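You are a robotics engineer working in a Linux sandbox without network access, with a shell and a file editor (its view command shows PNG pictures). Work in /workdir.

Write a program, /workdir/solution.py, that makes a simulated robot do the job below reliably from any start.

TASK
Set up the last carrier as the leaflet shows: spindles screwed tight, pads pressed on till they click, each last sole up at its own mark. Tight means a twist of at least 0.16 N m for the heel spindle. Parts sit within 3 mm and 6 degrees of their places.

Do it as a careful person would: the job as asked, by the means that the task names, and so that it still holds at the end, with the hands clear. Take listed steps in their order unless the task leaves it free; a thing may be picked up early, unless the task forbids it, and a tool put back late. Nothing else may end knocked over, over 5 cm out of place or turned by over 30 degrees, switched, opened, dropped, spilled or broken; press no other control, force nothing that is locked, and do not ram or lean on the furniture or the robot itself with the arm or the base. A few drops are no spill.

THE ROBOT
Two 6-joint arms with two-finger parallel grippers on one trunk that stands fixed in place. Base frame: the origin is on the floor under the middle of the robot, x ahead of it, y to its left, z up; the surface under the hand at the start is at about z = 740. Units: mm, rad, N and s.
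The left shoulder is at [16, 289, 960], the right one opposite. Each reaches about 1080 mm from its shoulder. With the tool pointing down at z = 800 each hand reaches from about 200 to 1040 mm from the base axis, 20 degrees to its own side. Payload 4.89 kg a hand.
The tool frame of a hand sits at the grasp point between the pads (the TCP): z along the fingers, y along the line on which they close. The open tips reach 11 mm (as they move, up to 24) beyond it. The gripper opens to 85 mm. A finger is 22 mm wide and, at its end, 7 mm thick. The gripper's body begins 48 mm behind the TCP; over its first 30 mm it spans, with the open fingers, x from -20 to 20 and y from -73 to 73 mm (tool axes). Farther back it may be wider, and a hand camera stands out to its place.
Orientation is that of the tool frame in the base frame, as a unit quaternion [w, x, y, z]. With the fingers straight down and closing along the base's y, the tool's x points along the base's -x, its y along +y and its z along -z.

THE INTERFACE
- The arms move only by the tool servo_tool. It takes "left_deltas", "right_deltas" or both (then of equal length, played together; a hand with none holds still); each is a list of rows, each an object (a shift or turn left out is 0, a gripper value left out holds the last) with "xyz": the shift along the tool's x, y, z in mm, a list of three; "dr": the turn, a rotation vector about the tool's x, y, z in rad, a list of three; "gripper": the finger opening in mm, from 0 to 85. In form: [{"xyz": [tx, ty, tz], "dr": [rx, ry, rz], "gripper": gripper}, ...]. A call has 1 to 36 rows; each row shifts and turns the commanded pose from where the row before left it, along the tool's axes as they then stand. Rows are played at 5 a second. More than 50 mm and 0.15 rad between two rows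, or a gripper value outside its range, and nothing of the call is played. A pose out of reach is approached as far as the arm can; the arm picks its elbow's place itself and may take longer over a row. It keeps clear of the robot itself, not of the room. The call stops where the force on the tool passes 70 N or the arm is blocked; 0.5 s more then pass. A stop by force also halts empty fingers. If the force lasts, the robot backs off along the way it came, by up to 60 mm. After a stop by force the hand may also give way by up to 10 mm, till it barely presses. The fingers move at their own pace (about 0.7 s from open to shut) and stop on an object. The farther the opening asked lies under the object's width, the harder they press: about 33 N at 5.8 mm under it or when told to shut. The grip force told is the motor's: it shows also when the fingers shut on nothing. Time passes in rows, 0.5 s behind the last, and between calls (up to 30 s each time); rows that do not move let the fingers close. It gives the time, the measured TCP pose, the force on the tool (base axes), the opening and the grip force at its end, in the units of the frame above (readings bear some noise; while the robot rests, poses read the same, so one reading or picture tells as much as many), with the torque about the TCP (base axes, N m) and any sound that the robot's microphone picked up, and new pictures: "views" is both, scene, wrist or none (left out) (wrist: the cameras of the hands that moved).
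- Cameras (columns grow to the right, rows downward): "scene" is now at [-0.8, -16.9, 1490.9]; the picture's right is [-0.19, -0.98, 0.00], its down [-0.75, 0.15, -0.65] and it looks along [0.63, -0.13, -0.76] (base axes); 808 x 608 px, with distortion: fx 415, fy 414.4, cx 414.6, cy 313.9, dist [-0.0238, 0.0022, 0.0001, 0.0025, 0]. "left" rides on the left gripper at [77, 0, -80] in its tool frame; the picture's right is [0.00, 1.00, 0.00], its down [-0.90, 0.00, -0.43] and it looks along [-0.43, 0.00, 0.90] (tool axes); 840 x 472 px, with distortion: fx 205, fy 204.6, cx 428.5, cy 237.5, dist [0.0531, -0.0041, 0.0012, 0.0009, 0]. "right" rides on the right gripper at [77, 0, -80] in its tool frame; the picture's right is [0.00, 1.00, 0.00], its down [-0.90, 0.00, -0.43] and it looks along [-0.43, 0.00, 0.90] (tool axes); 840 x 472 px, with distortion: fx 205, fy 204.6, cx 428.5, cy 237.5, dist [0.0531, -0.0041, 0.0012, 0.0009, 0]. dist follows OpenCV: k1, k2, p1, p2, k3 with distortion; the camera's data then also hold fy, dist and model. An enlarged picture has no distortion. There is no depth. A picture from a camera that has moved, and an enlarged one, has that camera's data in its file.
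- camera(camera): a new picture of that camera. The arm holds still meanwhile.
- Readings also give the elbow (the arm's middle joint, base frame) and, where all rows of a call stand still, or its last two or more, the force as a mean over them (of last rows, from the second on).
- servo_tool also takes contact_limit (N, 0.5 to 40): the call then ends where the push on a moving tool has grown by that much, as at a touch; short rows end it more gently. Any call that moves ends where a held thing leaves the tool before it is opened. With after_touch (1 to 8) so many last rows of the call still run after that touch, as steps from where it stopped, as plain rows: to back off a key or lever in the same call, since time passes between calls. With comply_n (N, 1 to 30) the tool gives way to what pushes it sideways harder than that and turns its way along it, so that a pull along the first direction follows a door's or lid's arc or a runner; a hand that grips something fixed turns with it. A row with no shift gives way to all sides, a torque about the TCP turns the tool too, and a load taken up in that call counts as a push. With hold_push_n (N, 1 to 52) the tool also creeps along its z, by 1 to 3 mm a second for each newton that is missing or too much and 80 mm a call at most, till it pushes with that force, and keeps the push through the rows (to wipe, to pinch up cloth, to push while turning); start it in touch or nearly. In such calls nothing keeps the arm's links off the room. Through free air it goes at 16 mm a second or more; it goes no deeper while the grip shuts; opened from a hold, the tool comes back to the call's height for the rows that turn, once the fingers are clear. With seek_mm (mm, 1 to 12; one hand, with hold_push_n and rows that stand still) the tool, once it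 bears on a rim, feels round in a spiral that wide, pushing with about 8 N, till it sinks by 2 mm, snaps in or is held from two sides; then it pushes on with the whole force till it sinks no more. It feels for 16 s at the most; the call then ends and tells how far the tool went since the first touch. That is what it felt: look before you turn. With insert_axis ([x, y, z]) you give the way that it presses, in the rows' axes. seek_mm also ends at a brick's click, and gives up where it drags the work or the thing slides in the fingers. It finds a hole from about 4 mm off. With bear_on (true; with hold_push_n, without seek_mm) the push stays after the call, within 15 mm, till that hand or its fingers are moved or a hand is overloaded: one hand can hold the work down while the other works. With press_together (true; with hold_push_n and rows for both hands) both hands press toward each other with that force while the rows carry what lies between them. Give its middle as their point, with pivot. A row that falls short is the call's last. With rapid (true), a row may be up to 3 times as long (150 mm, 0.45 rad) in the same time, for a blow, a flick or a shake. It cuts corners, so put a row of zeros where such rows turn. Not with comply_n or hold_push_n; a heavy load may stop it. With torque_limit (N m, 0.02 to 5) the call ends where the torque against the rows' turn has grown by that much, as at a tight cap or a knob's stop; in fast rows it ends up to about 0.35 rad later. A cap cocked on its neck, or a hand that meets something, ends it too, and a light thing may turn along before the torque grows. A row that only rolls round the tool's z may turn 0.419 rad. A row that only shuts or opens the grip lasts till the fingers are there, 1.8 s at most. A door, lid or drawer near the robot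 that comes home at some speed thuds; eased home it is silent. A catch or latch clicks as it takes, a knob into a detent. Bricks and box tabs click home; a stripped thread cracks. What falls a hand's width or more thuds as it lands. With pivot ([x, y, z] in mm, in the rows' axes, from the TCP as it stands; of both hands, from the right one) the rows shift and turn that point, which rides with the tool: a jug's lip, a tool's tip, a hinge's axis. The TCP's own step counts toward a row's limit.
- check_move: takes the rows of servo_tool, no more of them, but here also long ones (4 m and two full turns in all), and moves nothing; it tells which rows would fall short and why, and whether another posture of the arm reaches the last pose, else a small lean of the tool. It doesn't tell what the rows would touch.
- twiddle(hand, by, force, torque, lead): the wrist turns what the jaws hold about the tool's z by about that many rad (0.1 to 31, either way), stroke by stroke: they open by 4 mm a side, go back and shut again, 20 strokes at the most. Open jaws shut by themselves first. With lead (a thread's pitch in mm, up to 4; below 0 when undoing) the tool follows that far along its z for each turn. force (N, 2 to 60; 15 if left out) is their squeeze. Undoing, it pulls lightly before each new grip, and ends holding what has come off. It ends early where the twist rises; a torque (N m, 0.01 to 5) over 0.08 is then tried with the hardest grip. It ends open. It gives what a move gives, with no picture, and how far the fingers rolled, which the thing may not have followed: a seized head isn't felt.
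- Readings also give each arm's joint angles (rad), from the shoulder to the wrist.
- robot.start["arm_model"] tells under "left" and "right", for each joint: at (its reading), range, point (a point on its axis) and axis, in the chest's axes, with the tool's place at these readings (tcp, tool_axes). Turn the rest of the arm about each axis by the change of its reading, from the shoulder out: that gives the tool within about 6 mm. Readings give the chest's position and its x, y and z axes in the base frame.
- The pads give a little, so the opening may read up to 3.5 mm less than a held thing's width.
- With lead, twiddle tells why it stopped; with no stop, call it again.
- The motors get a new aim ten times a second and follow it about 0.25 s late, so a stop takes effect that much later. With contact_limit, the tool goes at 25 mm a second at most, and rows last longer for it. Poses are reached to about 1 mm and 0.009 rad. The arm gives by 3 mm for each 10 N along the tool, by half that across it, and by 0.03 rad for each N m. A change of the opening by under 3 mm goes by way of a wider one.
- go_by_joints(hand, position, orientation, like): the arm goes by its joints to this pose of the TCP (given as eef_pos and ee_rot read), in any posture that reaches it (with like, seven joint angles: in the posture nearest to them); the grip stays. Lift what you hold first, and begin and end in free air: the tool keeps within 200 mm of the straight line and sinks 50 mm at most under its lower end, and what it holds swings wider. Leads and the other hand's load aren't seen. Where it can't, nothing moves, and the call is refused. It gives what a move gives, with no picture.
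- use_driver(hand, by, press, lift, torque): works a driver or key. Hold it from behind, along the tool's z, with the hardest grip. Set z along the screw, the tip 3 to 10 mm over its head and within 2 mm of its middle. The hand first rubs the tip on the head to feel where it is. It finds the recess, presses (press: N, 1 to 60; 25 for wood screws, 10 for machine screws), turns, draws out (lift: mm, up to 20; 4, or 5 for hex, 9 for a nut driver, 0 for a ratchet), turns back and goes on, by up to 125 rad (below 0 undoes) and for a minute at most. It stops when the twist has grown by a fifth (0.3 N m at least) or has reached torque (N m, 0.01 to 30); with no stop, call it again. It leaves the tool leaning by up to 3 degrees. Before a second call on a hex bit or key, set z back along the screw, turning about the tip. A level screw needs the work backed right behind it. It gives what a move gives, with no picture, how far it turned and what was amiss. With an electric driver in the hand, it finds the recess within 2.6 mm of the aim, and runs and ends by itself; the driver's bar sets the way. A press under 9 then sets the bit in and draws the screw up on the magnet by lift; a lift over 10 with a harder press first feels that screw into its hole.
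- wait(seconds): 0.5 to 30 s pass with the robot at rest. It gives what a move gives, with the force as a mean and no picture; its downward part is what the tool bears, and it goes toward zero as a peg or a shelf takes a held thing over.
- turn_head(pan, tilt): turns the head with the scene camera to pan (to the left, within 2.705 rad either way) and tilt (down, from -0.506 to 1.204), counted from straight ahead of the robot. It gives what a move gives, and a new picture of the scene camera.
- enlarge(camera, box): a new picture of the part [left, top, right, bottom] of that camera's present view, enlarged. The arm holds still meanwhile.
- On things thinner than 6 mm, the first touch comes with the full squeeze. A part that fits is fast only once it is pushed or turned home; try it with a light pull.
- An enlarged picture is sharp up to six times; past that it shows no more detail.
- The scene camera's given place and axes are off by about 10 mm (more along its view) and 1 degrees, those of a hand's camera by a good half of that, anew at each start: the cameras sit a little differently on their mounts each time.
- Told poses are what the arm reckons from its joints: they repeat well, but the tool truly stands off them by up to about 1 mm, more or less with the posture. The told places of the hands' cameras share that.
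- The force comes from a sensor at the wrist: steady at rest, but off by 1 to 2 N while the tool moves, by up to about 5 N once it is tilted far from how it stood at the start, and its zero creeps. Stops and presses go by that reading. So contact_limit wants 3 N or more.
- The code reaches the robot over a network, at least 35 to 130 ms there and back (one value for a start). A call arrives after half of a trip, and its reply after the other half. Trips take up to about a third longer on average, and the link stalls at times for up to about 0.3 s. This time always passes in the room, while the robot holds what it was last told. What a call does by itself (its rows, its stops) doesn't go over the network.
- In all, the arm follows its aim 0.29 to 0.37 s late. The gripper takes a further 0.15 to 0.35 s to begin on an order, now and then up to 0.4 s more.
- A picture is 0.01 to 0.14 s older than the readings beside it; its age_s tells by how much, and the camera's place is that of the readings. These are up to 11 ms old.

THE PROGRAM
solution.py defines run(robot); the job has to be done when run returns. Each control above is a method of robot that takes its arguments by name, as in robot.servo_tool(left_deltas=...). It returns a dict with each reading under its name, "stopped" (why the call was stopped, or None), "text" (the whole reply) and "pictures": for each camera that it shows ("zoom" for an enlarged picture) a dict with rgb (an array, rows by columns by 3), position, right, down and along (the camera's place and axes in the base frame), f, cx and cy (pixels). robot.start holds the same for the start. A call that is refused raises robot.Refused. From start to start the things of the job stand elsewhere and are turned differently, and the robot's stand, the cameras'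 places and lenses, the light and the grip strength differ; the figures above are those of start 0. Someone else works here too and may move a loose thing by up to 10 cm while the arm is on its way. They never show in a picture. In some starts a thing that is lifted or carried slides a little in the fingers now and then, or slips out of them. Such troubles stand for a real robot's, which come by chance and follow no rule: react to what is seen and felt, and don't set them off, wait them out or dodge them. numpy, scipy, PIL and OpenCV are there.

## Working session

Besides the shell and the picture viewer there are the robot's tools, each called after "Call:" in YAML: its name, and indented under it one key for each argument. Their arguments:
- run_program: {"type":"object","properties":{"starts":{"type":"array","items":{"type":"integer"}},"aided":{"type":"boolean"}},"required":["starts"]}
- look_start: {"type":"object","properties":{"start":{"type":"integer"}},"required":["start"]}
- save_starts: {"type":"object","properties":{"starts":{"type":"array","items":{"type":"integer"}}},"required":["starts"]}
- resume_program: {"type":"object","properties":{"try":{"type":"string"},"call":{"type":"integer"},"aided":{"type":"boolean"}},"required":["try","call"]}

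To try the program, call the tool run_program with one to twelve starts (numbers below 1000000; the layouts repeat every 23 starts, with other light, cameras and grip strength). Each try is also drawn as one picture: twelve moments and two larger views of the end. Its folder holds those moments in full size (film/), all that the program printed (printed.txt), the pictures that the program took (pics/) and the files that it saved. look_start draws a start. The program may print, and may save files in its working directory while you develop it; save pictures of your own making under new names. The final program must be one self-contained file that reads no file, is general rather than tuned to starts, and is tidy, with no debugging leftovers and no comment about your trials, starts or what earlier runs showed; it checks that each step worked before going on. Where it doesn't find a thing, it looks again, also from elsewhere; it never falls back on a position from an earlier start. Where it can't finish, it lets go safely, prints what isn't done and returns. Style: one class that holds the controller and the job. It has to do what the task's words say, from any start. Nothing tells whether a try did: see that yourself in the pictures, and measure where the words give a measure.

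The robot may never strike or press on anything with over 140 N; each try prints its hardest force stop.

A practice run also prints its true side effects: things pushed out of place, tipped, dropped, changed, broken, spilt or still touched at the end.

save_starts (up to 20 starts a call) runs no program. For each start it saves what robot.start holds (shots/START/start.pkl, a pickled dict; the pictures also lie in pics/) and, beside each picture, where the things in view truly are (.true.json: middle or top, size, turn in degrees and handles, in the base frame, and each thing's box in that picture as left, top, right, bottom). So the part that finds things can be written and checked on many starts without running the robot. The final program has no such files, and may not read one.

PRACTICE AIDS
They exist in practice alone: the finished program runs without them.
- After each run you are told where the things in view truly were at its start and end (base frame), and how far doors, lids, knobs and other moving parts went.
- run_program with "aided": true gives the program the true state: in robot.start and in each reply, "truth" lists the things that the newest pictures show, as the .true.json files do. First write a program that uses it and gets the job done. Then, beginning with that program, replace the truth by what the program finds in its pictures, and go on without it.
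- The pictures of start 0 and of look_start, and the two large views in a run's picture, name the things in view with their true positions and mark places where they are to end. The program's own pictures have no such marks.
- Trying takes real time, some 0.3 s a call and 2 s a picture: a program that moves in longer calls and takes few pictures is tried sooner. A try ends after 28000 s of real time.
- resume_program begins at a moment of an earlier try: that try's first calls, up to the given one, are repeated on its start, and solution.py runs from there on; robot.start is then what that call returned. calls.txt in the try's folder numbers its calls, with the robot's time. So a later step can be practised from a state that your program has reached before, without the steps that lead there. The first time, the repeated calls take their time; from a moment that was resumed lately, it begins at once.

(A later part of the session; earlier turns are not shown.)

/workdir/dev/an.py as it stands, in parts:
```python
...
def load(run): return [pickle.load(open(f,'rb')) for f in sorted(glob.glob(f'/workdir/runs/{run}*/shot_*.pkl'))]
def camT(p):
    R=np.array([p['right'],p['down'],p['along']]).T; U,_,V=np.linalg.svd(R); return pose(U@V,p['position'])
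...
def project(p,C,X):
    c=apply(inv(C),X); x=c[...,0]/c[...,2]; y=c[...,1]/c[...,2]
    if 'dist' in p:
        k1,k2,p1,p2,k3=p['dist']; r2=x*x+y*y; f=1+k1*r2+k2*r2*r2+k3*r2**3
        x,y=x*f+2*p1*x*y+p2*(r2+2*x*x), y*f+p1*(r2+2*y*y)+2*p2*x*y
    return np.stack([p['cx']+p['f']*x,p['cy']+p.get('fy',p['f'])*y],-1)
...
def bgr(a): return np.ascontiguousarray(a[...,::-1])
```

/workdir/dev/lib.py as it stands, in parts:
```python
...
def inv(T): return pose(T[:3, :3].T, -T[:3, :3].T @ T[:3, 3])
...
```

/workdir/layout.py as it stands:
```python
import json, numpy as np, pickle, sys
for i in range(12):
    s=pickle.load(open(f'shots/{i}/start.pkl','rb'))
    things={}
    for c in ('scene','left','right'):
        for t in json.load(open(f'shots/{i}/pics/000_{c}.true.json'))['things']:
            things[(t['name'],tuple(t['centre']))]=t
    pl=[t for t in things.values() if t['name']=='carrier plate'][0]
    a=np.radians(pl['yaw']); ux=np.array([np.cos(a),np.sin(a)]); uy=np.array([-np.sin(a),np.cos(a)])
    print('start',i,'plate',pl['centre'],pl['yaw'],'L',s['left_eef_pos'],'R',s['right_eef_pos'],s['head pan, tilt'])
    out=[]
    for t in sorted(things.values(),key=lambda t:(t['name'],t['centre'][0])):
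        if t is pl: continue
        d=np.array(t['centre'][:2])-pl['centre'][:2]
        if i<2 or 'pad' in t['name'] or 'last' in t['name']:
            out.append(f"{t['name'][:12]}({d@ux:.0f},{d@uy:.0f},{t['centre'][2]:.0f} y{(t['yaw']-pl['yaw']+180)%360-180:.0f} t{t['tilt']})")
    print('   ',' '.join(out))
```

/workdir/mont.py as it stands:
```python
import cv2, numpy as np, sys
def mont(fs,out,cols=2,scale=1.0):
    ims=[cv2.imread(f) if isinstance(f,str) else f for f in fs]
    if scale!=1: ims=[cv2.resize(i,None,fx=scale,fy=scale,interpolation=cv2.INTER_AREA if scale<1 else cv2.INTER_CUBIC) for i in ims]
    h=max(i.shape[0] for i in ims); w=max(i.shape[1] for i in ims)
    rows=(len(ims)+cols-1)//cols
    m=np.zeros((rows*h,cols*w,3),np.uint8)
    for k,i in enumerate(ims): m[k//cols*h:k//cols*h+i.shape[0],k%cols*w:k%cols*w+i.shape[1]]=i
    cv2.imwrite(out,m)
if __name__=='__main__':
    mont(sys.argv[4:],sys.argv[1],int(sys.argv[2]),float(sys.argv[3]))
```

View /workdir/start0/pics/000_scene.png

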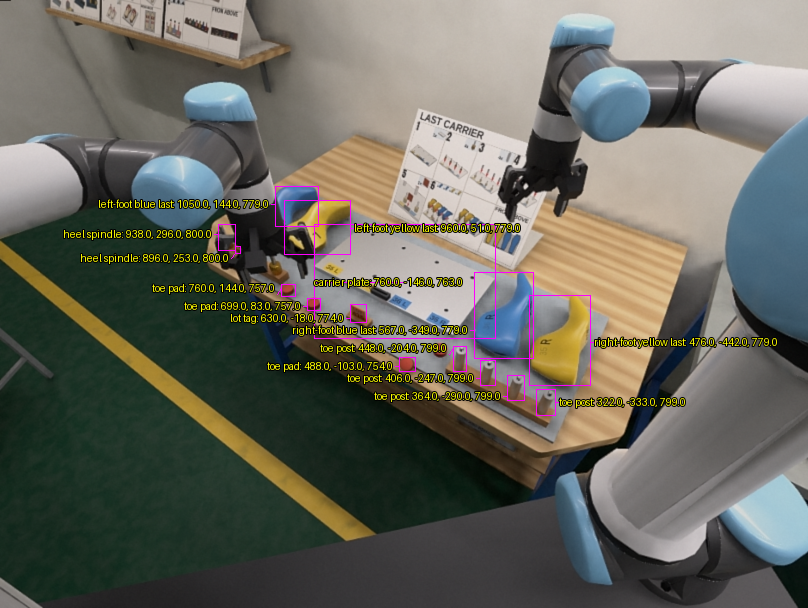

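```bash
cd /workdir && python3 layout.py && cat shots/0/pics/000_scene.true.json | head -c 3500
```

```text
start 0 plate [760.0, -146.0, 763.0] -134.0 L [548.8, 114.8, 997.4] R [575.1, -357.4, 1044.6] [-0.195, 0.869]
    heel spindle(-321,-180,800 y0 t0) heel spindle(-381,-179,800 y0 t0) heel spindle(-442,-179,800 y0 t0) left-foot bl(-410,7,779 y82 t102) left-foot ye(-281,7,779 y82 t102) lot tag(-2,-182,774 y0 t0) right-foot b(280,2,779 y97 t102) right-foot y(410,1,779 y97 t102) toe pad(158,-226,754 y52 t31) toe pad(-122,-203,757 y122 t0) toe pad(-209,-201,757 y-80 t0) toe post(439,-185,799 y0 t0) toe post(379,-185,799 y0 t0) toe post(319,-184,799 y0 t0) toe post(258,-184,799 y0 t0)
start 1 plate [797.0, -33.0, 763.0] -135.0 L [396.8, 614.7, 997.3] R [637.4, -256.0, 1070.2] [-0.136, 0.887]
    heel spindle(-320,-182,800 y0 t0) heel spindle(-380,-183,800 y0 t0) heel spindle(-440,-182,800 y0 t0) left-foot bl(-410,4,779 y82 t102) left-foot ye(-280,4,779 y82 t102) lot tag(-0,-182,774 y0 t0) right-foot b(280,4,779 y98 t102) right-foot y(411,4,779 y98 t102) toe pad(57,-175,757 y-121 t0) toe pad(-56,-141,757 y117 t0) toe pad(-204,-185,757 y-169 t0) toe post(441,-183,799 y0 t0) toe post(380,-182,799 y0 t0) toe post(320,-183,799 y0 t0) toe post(260,-182,799 y0 t0)
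start 2 plate [690.0, -68.0, 763.0] -135.0 L [588.3, 258.0, 992.6] R [643.6, -257.2, 1082.9] [-0.18, 0.904]
    left-foot bl(-410,6,779 y82 t102) left-foot ye(-281,5,779 y82 t102) right-foot b(279,5,779 y98 t102) right-foot y(411,5,779 y98 t102) toe pad(58,-160,757 y-101 t0) toe pad(-173,-215,757 y-159 t0) toe pad(-146,-159,757 y-49 t0)
start 3 plate [832.0, -68.0, 763.0] -135.0 L [514.9, 221.2, 1044.9] R [601.4, -350.0, 1018.9] [-0.133, 0.843]
    left-foot bl(-409,5,779 y82 t102) left-foot ye(-280,4,779 y82 t102) right-foot b(280,4,779 y98 t102) right-foot y(411,5,779 y98 t102) toe pad(56,-183,757 y-149 t0) toe pad(-55,-202,757 y105 t0) toe pad(-207,-156,757 y115 t0)
start 4 plate [765.0, -68.0, 763.0] -135.0 L [596.6, 290.4, 1068.0] R [536.7, -300.6, 1096.0] [-0.183, 0.906]
    left-foot bl(-409,4,779 y82 t102) left-foot ye(-280,4,779 y82 t102) right-foot b(280,6,779 y98 t102) right-foot y(410,6,779 y98 t102) toe pad(21,-146,757 y125 t0) toe pad(-64,-180,757 y-53 t0) toe pad(-164,-216,757 y65 t0)
start 5 plate [797.0, -104.0, 763.0] -135.0 L [530.7, 180.2, 1057.8] R [679.7, -291.8, 1034.3] [-0.241, 0.805]
    left-foot bl(-410,4,779 y82 t102) left-foot ye(-280,4,779 y82 t102) right-foot b(280,4,779 y98 t102) right-foot y(411,4,779 y98 t102) toe pad(130,-209,757 y7 t0) toe pad(-99,-184,757 y38 t0) toe pad(-177,-160,757 y54 t0)
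start 6 plate [761.0, -68.0, 763.0] -135.0 L [579.6, 203.7, 996.2] R [653.1, -256.3, 1053.4] [-0.14, 0.901]
    left-foot bl(-409,5,779 y82 t102) left-foot ye(-281,5,779 y82 t102) right-foot b(280,4,779 y98 t102) right-foot y(411,5,779 y98 t102) toe pad(127,-207,757 y-55 t0) toe pad(-110,-205,757 y-98 t0) toe pad(-160,-209,757 y-3 t0)
start 7 plate [486.0, 490.0, 763.0] -90.0 L [207.5, 916.1, 1036.9] R [559.0, 41.9, 1055.5] [0.583, 0.922]
    left-foot bl(-410,5,779 y82 t102) left-foot ye(-280,5,779 y82 t102) right-foot b(280,5,779 y98 t102) right-foot y(410,5,779 y98 t102) toe pad(-107,-201,757 y-95 t0) toe pad(137,-197,757 y54 t0) toe pad(-159,-196,757 y26 t0)
start 8 plate [690.0, -68.0, 763.0] -135.0 L [535.5, 166.5, 1061.0] R [611.2, -243.5, 1081.2] [-0.14, 0.909]
    left-foot bl(-410,6,779 y82 t102) left-foot ye(-281,5,779 y82 t102) right-foot b(279,5,779 y98 t102) right-foot y(411,5,779 y98 t102) toe pad(93,-157,757 y-38 t0) toe pad(-98,-209,757 y-112 t0) toe pad(-206,-147,757 y-6 t0)
start 9 plate [726.0, -104.0, 763.0] -135.0 L [604.3, 206.8, 1004.5] R [674.5, -341.1, 1036.9] [-0.209, 0.866]
    left-foot bl(-410,4,779 y82 t102) left-foot ye(-280,4,779 y82 t102) right-foot b(280,4,779 y98 t102) right-foot y(410,4,779 y98 t102) toe pad(91,-142,757 y-119 t0) toe pad(-21,-226,754 y-118 t28) toe pad(-180,-183,757 y0 t0)
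start 10 plate [832.0, -68.0, 763.0] -135.0 L [595.4, 198.2, 1040.5] R [545.7, -282.3, 1088.3] [-0.079, 0.848]
    left-foot bl(-409,5,779 y82 t102) left-foot ye(-280,4,779 y82 t102) right-foot b(280,4,779 y98 t102) right-foot y(411,5,779 y98 t102) toe pad(132,-177,757 y84 t0) toe pad(-117,-196,757 y-8 t0) toe pad(-71,-144,757 y-57 t0)
start 11 plate [726.0, -104.0, 763.0] -135.0 L [646.7, 174.8, 1062.6] R [572.5, -359.1, 1068.2] [-0.166, 0.883]
    left-foot bl(-410,4,779 y82 t102) left-foot ye(-280,4,779 y82 t102) right-foot b(280,4,779 y98 t102) right-foot y(410,4,779 y98 t102) toe pad(66,-197,757 y95 t0) toe pad(-148,-169,757 y-33 t0) toe pad(-205,-151,757 y133 t0)
{"time_s": 0.0, "things": [{"name": "carrier plate", "centre": [760.0, -146.0, 763.0], "size": [410.0, 215.0, 28.0], "yaw": -134.0, "tilt": 0, "foot_top_z": [749.0, 777.0], "box": [314, 224, 495, 338]}, {"name": "toe post", "centre": [448.0, -204.0, 799.0], "size": [20.0, 20.0, 82.0], "yaw": -134.0, "tilt": 0, "foot_top_z": [758.0, 840.0], "box": [453, 346, 466, 371]}, {"name": "left-foot yellow last", "centre": [960.0, 51.0, 779.0], "size": [223.0, 84.0, 100.0], "yaw": -52.0, "tilt": 102, "foot_top_z": [715.0, 842.0], "box": [284, 200, 350, 254]}, {"name": "toe post", "centre": [406.0, -247.0, 799.0], "size": [20.0, 20.0, 82.0], "yaw": -134.0, "tilt": 0, "foot_top_z": [758.0, 840.0], "box": [480, 360, 495, 385]}, {"name": "right-foot yellow last", "centre": [476.0, -442.0, 779.0], "size": [223.0, 84.0, 100.0], "yaw": -37.0, "tilt": 102, "foot_top_z": [715.0, 842.0], "box": [529, 295, 590, 385]}, {"name": "toe post", "centre": [364.0, -290.0, 799.0], "size": [20.0, 20.0, 82.0], "yaw": -134.0, "tilt": 0, "foot_top_z": [758.0, 840.0], "box": [507, 375, 524, 400]}, {"name": "left-foot blue last", "centre": [1050.0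, 144.0, 779.0], "size": [229.0, 85.0, 100.0], "yaw": -52.0, "tilt": 102, "foot_top_z": [715.0, 844.0], "box": [275, 186, 318, 226]}, {"name": "toe post", "centre": [322.0, -333.0, 799.0], "size": [20.0, 20.0, 82.0], "yaw": -134.0, "tilt": 0, "foot_top_z": [758.0, 840.0], "box": [536, 389, 555, 415]}, {"name": "right-foot blue last", "centre": [567.0, -349.0, 779.0], "size": [229.0, 85.0, 100.0], "yaw": -37.0, "tilt": 102, "foot_top_z": [715.0, 844.0], "box": [474, 272, 533, 358]}, {"name": "lot tag", "centre": [630.0, -18.0, 774.0], "size": [40.0, 4.0, 46.0], "yaw": -134.0, "tilt": 0, "foot_top_z": [751.0, 797.0], "box": [350, 304, 366, 322]}, {"name": "heel spindle", "centre": [938.0, 296.0, 800.0], "size": [28.0, 28.0, 82.0], "yaw": -134.0, "tilt": 0, "foot_top_z": [759.0, 841.0], "box": [218, 224, 235, 250]}, {"name": "toe pad", "centre": [760.0, 144.0, 757.0], "size": [30.0, 30.0, 16.0], "yaw": 146.0, "tilt": 0, "foot_top_z": [749.0, 765.0], "box": [281, 284, 295, 296]}, {"name": "heel spindle", "centre": [896.0, 253.0, 800.0], "size": [28.0, 28.0, 82.0], "yaw": -134.0, "tilt": 0, "foot_top_z": [759.0, 841.0], "box": [235, 246, 240, 253]}, {"name": "toe pad", "centre": [699.0, 83.0, 757.0], "size": [30.0, 30.0, 16.0], "yaw": -12.0, "tilt": 0, "foot_top_z": [749.0, 765.0], "box": [307, 298, 320, 310]}, {"name": "heel spindle", "centre": [854.0, 210.0, 800.0], "size": [28.0, 28.0, 82.0], "yaw": -134.0, "tilt": 0, "foot_top_z": [759.0, 841.0]}, {"name": "toe pad", "centre": [488.0, -103.0, 754.0], "size": [30.0, 30.0, 16.0], "yaw": -82.0, "tilt": 31, "foot_top_z": [737.0, 772.0], "box": [399, 357, 415, 371]}]}
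```

```bash
cd /workdir && cat > dev/a6.py <<'E'
from an import *
S=load('009_start6')
ims=[bgr(s['pic']['rgb']) for s in S if s['tag']=='model']
mont([i[:,160:680] for i in ims[:12]],'pics/m1.png',4,0.85)
ims=[]
for r in ('009_start2','009_start3','009_start8'):
    for s in load(r):
        if s['tag'].endswith(('hover','held','over','set')): ims.append(bgr(s['pic']['rgb'])); print(r,s['tag'])
mont(ims,'pics/m2.png',3,0.7)
E
python3 dev/a6.py
```

```text
009_start2 post_hover
009_start2 post_held
009_start2 post_over
009_start2 post_set
009_start2 pad_hover
009_start2 pad_held
009_start2 pad_over
009_start3 tag_hover
009_start3 tag_held
009_start3 tag_over
009_start8 spindle_hover
009_start8 spindle_over
```

View /workdir/pics/m1.png

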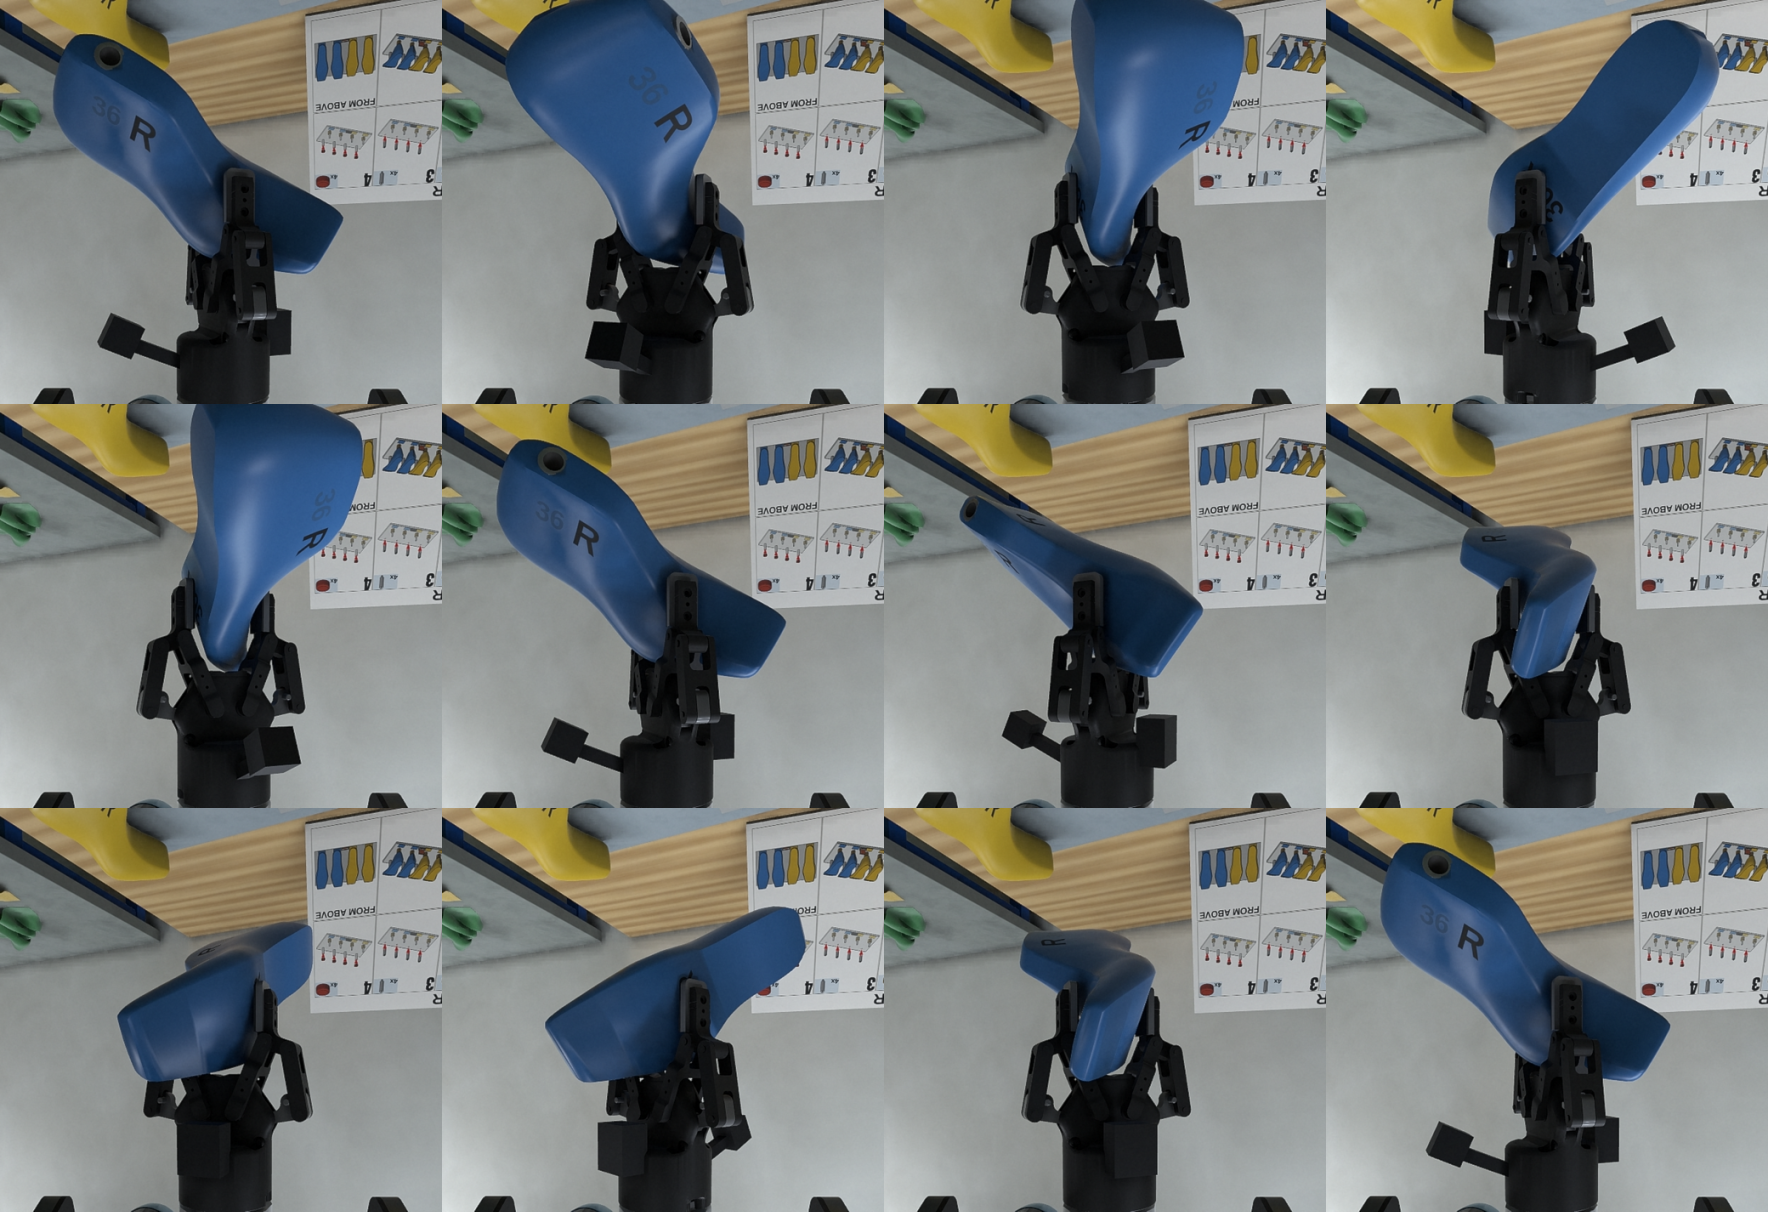

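View /workdir/pics/m2.png

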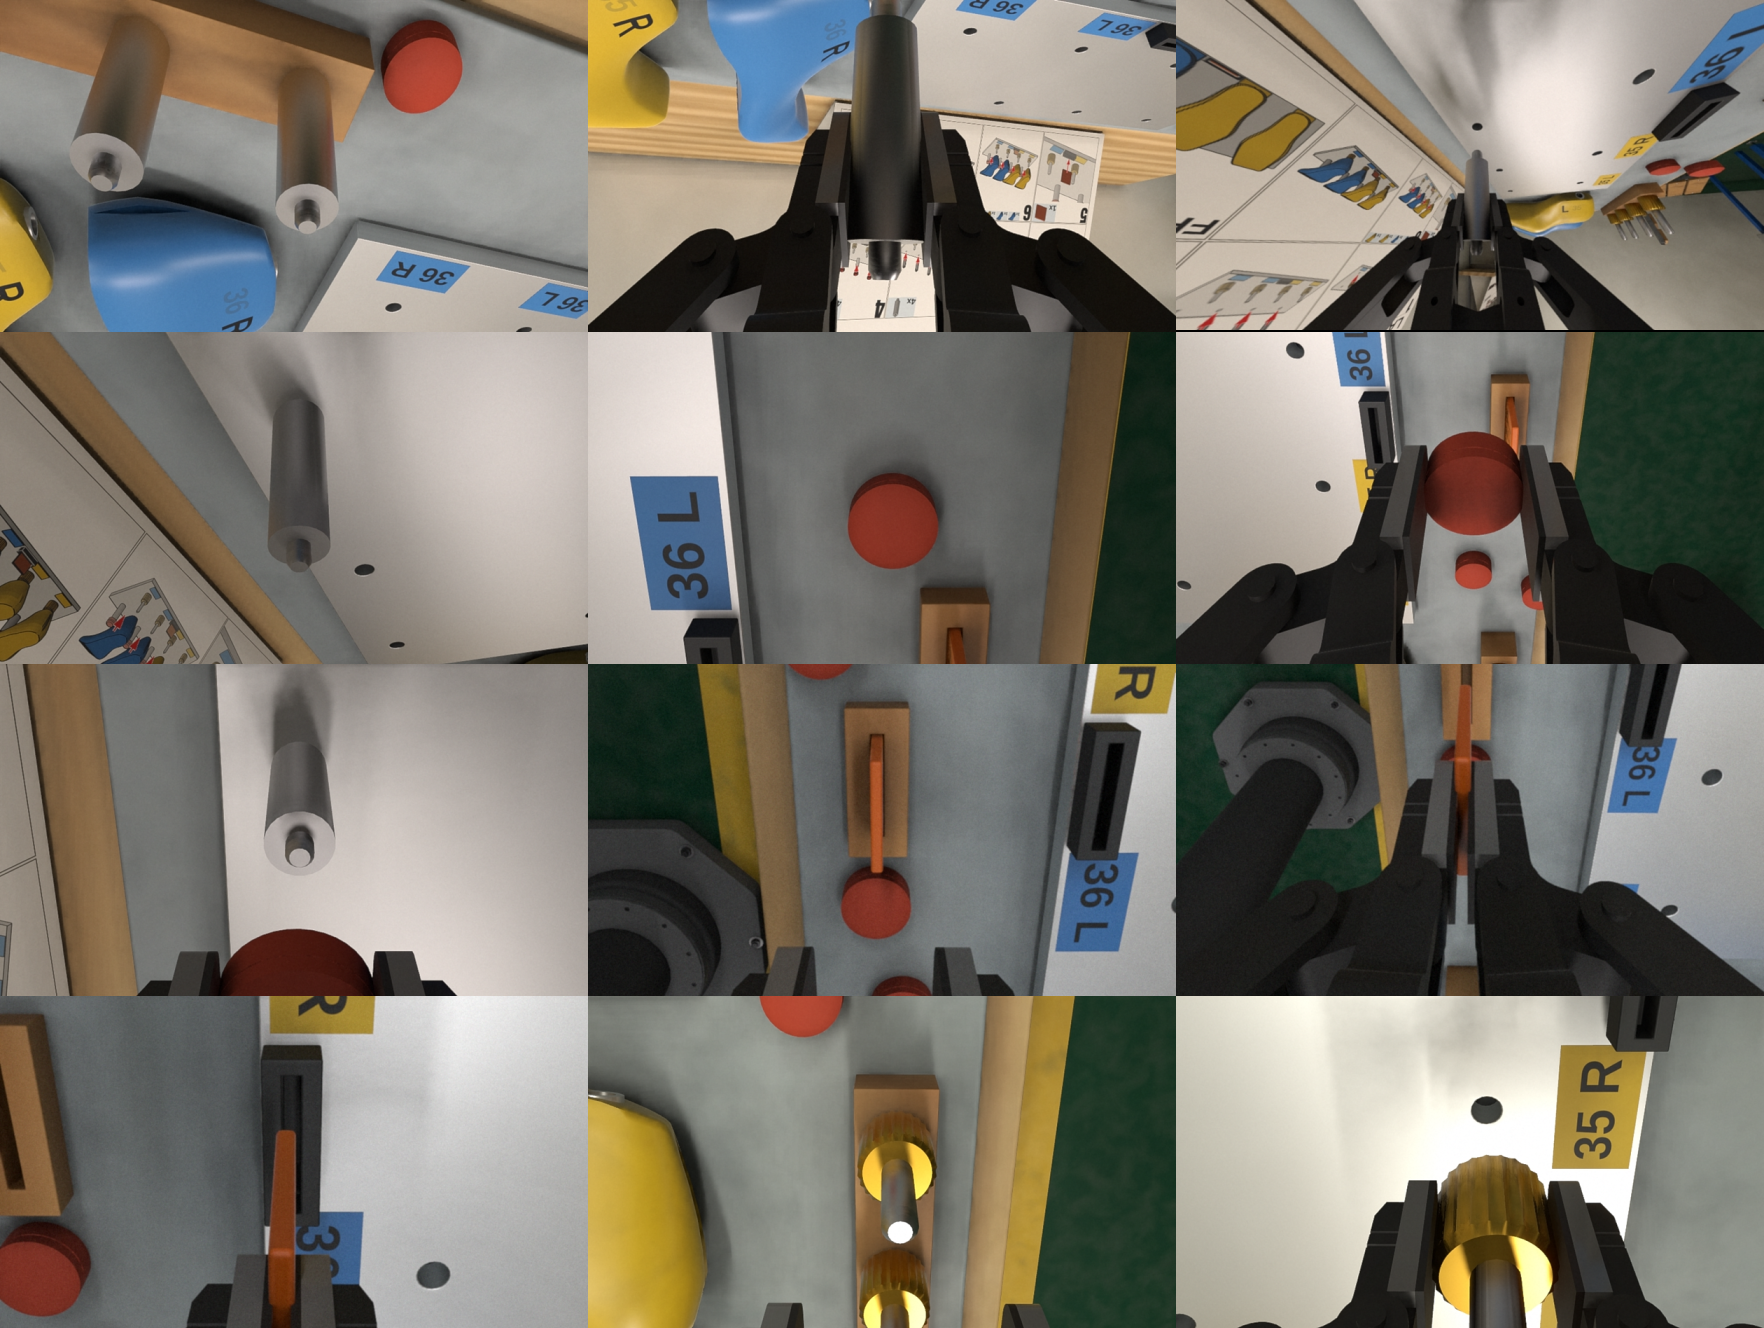

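```bash
cd /workdir && cat > dev/a7.py <<'E'
from an import *
S=[s for s in load('009_start6') if s['tag']=='model']
DL,PL=pickle.load(open('runs/009_start6/cal_left.pkl','rb')); DR,PR=pickle.load(open('runs/009_start6/cal_right.pkl','rb'))
print(PL[:3,3],PR[:3,3])
views=[];ims=[]
for s in S:
    p=s['pic']; a=cv2.GaussianBlur(p['rgb'].astype(np.float32),(0,0),0.7); r,g,b=a[...,0],a[...,1],a[...,2]; sm=r+g+b+1
    blue=((b-r)/sm>0.2)&(b>28)
    n,l,st,cc=cv2.connectedComponentsWithStats(blue.astype(np.uint8))
    keep=np.zeros_like(blue)
    for i in range(1,n):
        if st[i,4]>1500: keep|=l==i
    dark=(a.max(2)<55)&~keep
    m=np.where(keep,2,np.where(cv2.dilate(dark.astype(np.uint8),np.ones((5,5)))>0,1,0)).astype(np.uint8)
    # fill holes
    n,l,st,cc=cv2.connectedComponentsWithStats((m==0).astype(np.uint8),connectivity=4)
    for i in range(1,n):
        if st[i,4]<2500: m[l==i]=1
    C=inv(s['right'])@camT(p)@DL
    views.append((p,C,m)); v=bgr(p['rgb']).copy(); v[m==2]=v[m==2]//2+np.uint8([0,0,120]); v[m==1]=v[m==1]//2+np.uint8([0,100,0]); ims.append(v[:,140:700])
pickle.dump(views,open('dev/lastviews.pkl','wb'))
mont(ims,'pics/m1.png',5,0.62)
E
python3 dev/a7.py
```

```text
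[760.92 -67.81   0.31] [759.92 -68.19   0.35]
```

View /workdir/pics/m1.png

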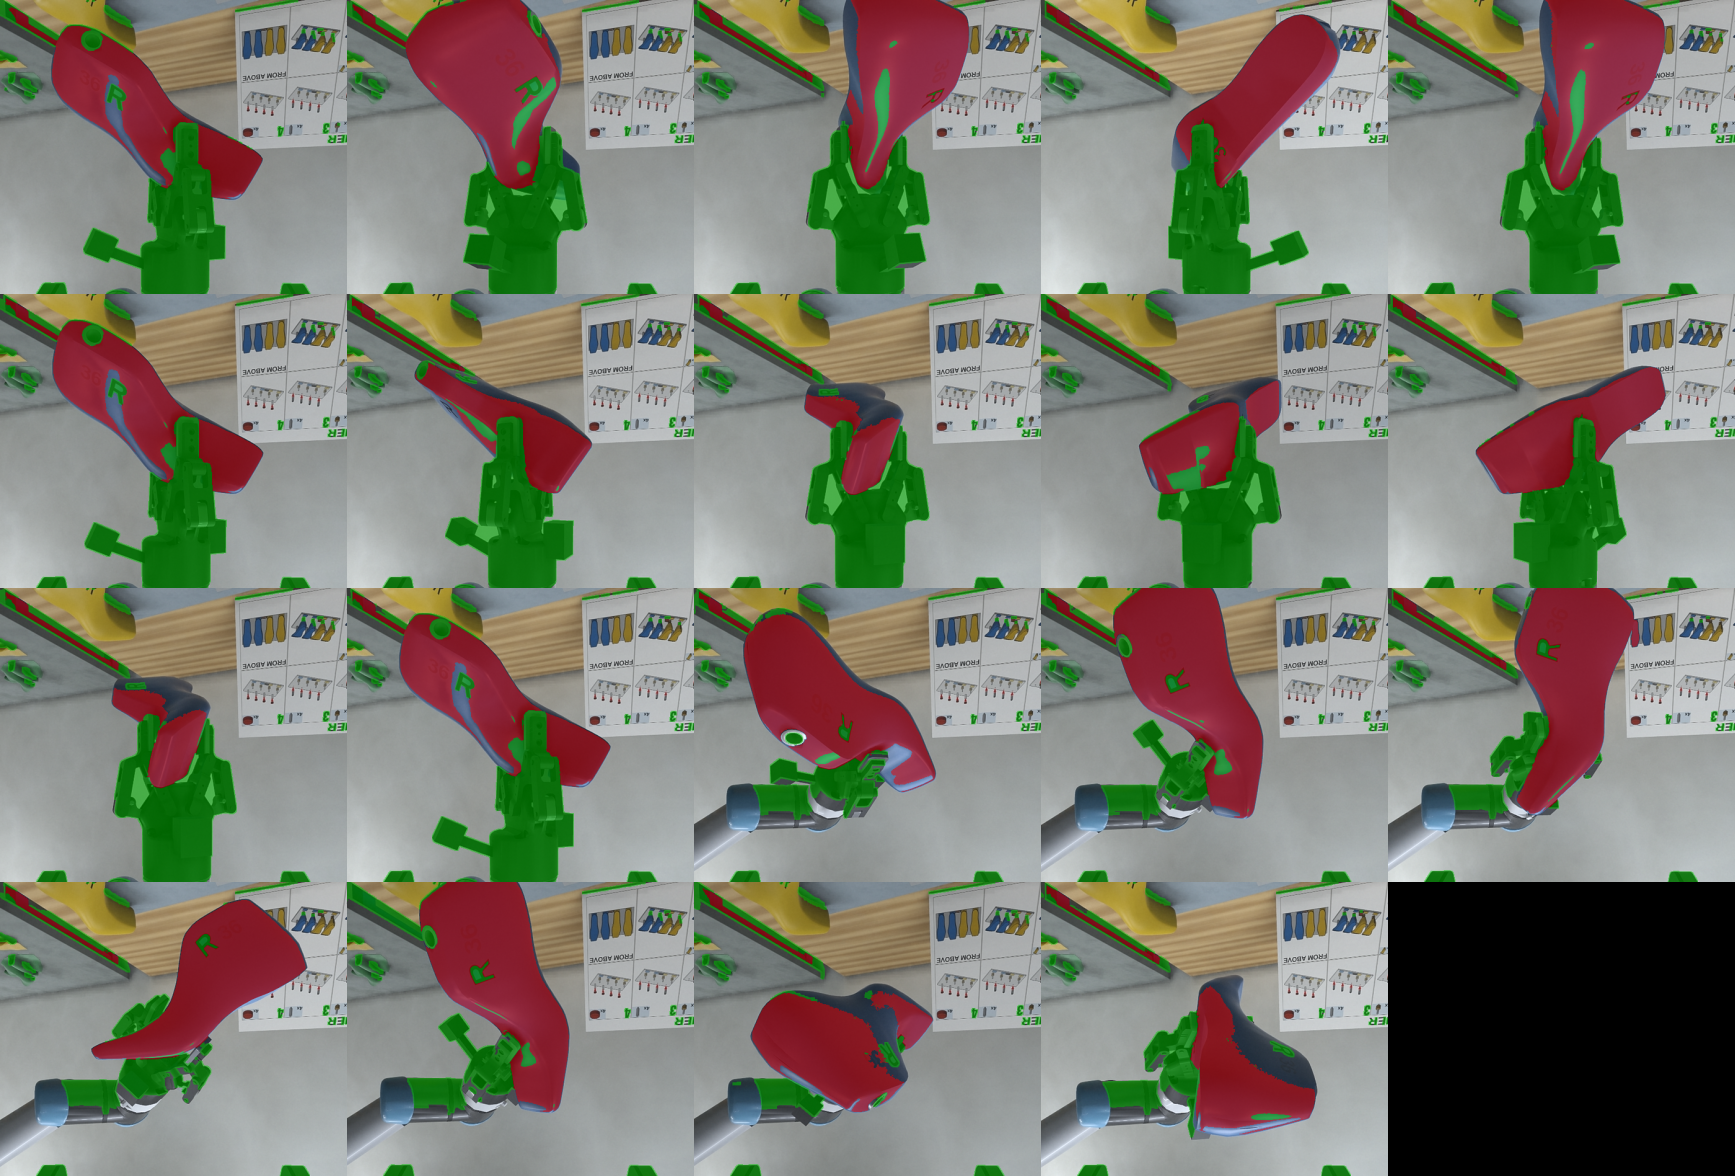

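```bash
cd /workdir && sed -i 's#blue=((b-r)/sm>0.2)&(b>28)#blue=((b-r)/sm>0.075)\&(b>30)\&(b>g+2)#' dev/a7.py && python3 dev/a7.py && cat > dev/a8.py <<'E'
from an import *
views=pickle.load(open('dev/lastviews.pkl','rb'))
g=np.mgrid[-170:170:2.,-100:100:2.,-80:160:2.].reshape(3,-1).T
cnt=np.zeros(len(g),int); out=np.zeros(len(g),int)
for p,C,m in views:
    uv=np.round(project(p,C,g)).astype(int); ok=(uv[:,0]>=0)&(uv[:,0]<840)&(uv[:,1]>=0)&(uv[:,1]<472)
    v=np.ones(len(g),int); v[ok]=m[uv[ok,1],uv[ok,0]]
    out+=v==0; cnt+=v==2
X=g[(out==0)&(cnt>=10)]; print(len(X)*8/1000,'cm3',X.mean(0))
U,s,V=np.linalg.svd(X-X.mean(0),full_matrices=False); print(V)
Y=(X-X.mean(0))@V.T; print(Y.min(0),Y.max(0))
pickle.dump(X,open('dev/hull2.pkl','wb'))
im=np.zeros((400,1800,3),np.uint8)
for k,(i,j) in enumerate(((0,1),(0,2),(1,2))):
    for y in Y: cv2.circle(im,(int(300+600*k+2*y[i]),int(200-2*y[j])),2,(255,200,100),-1)
cv2.imwrite('pics/m2.png',im)
E
python3 dev/a8.py
```

```text
[760.92 -67.81   0.31] [759.92 -68.19   0.35]
677.032 cm3 [28.24 -0.18 22.6 ]
[[ 0.84 -0.12  0.53]
 [ 0.02 -0.97 -0.25]
 [-0.55 -0.22  0.81]]
[-115.85  -63.05  -52.96] [111.57  62.98  44.58]
```

View /workdir/pics/m2.png

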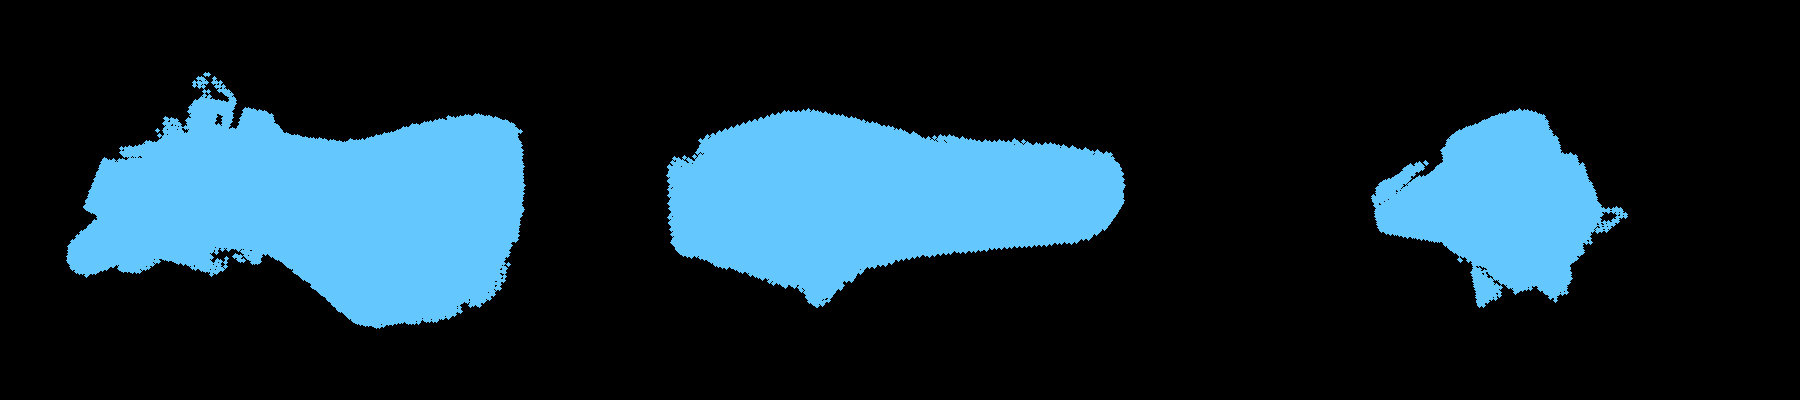

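```bash
cd /workdir && cat > dev/a9.py <<'E'
from an import *
c4=pickle.load(open('dev/cal004.pkl','rb')); c5=pickle.load(open('dev/cal005.pkl','rb')); print(type(c5), c5 if not isinstance(c5,dict) else {k:type(v) for k,v in c5.items()})
ims=[]
for r in ('004','005'):
    for i,s in enumerate(load(r)):
        print(r,i,s['tag'],s['cam'],s['pic']['rgb'].shape,'dist' in s['pic'],end=' | ')
        if 'last' in s['tag']: ims.append(bgr(s['pic']['rgb']))
mont(ims,'pics/m1.png',4,0.53)
E
python3 dev/a9.py; sed -n 1,30p dev/a4.py
```

```text
<class 'dict'> {'left': <class 'tuple'>, 'right': <class 'tuple'>}
004 0 plate left (472, 840, 3) True | 004 1 plate left (475, 840, 3) False | 004 2 plate left (472, 840, 3) True | 004 3 plate left (475, 840, 3) False | 004 4 plate left (472, 840, 3) True | 004 5 plate left (475, 840, 3) False | 004 6 plate left (472, 840, 3) True | 004 7 plate left (475, 840, 3) False | 004 8 plate left (472, 840, 3) True | 004 9 plate left (475, 840, 3) False | 004 10 hole left (475, 840, 3) False | 004 11 slot left (475, 840, 3) False | 004 12 tag left (475, 840, 3) False | 004 13 spindle left (475, 840, 3) False | 004 14 post right (475, 840, 3) False | 004 15 post right (475, 840, 3) False | 004 16 lasts right (475, 840, 3) False | 004 17 lasts right (475, 840, 3) False | 004 18 lasts right (475, 840, 3) False | 004 19 lasts right (475, 840, 3) False | 004 20 lasts right (475, 840, 3) False | 004 21 lasts right (475, 840, 3) False | 005 0 plate left (475, 840, 3) False | 005 1 plate left (475, 840, 3) False | 005 2 plate left (475, 840, 3) False | 005 3 plate left (475, 840, 3) False | 005 4 plate left (475, 840, 3) False | 005 5 plate left (475, 840, 3) False | 005 6 spindle left (475, 840, 3) False | 005 7 spindle left (475, 840, 3) False | 005 8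 tag left (475, 840, 3) False | 005 9 tag left (475, 840, 3) False | 005 10 slot left (475, 840, 3) False | 005 11 slot left (475, 840, 3) False | 005 12 plate right (475, 840, 3) False | 005 13 plate right (475, 840, 3) False | 005 14 plate right (475, 840, 3) False | 005 15 plate right (475, 840, 3) False | 005 16 plate right (475, 840, 3) False | 005 17 plate right (475, 840, 3) False | 005 18 post right (475, 840, 3) False | 005 19 post right (475, 840, 3) False | 005 20 post right (475, 840, 3) False | 005 21 lasts right (475, 840, 3) False | 005 22 lasts right (475, 840, 3) False | 005 23 lasts right (475, 840, 3) False | 005 24 lasts right (475, 840, 3) False | 005 25 lasts right (475, 840, 3) False | 005 26 lasts right (475, 840, 3) False | 005 27 lasts right (475, 840, 3) False | 005 28 lasts right (475, 840, 3) False | 005 29 lasts right (475, 840, 3) False | 005 30 lasts right (475, 840, 3) False | 005 31 lasts right (475, 840, 3) False | 005 32 lasts right (475, 840, 3) False | from an import *
S=[s for s in load('005')+load('004') if s['tag']=='lasts']
cal=pickle.load(open('cal005.pkl','rb')); D,P,z=cal['right']; P=shifted(P,[0,0,z-761])
def masks(rgb):
    f=cv2.GaussianBlur(rgb.astype(np.float32),(0,0),0.6); r,g,b=f[...,0],f[...,1],f[...,2]; s=r+g+b+1
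    yel=((r-b)/s>0.13)&((g-b)/(r-b).clip(1)>0.68)&(g<r)&(s>100); blu=((b-r)/s>0.085)&(s>60)&(b>g*1.1)
    out=[]
    for m in (yel,blu):
        n,l,st,c=cv2.connectedComponentsWithStats(m.astype(np.uint8)); m=(l==1+st[1:,4].argmax()).astype(np.uint8)
        cs,_=cv2.findContours(m,cv2.RETR_EXTERNAL,cv2.CHAIN_APPROX_NONE); m=np.zeros_like(m); cv2.drawContours(m,cs,-1,1,-1); out.append(m>0)
    return out
vis=[];M=[]
for s in S:
    y,b=masks(s['pic']['rgb']); v=bgr(s['pic']['rgb']).copy(); C=camT(s['pic'])@D
    occ=np.zeros(y.shape,np.uint8)
    for px in (260,320,380,440):
        pts=np.array([[px+12*np.cos(a),-182.5+12*np.sin(a),zz] for a in np.arange(0,6.3,0.4) for zz in (769,842)])
        if (apply(inv(C),apply(P,pts))[:,2]>20).all(): cv2.fillConvexPoly(occ,cv2.convexHull(project(s['pic'],C,apply(P,pts)).astype(np.int32)),1)
    occ=(occ>0)|(s['pic']['rgb'].max(2)<40)
    M.append((y,b,occ,C))
    for m,col in ((y,(0,0,255)),(b,(0,255,0))):
        cv2.drawContours(v,cv2.findContours(m.astype(np.uint8),cv2.RETR_EXTERNAL,cv2.CHAIN_APPROX_NONE)[0],-1,col,2)
    vis.append(v)
mont(vis,'../pics/a.png',4,0.5)
pickle.dump((M,P),open('lastmasks.pkl','wb'))
```

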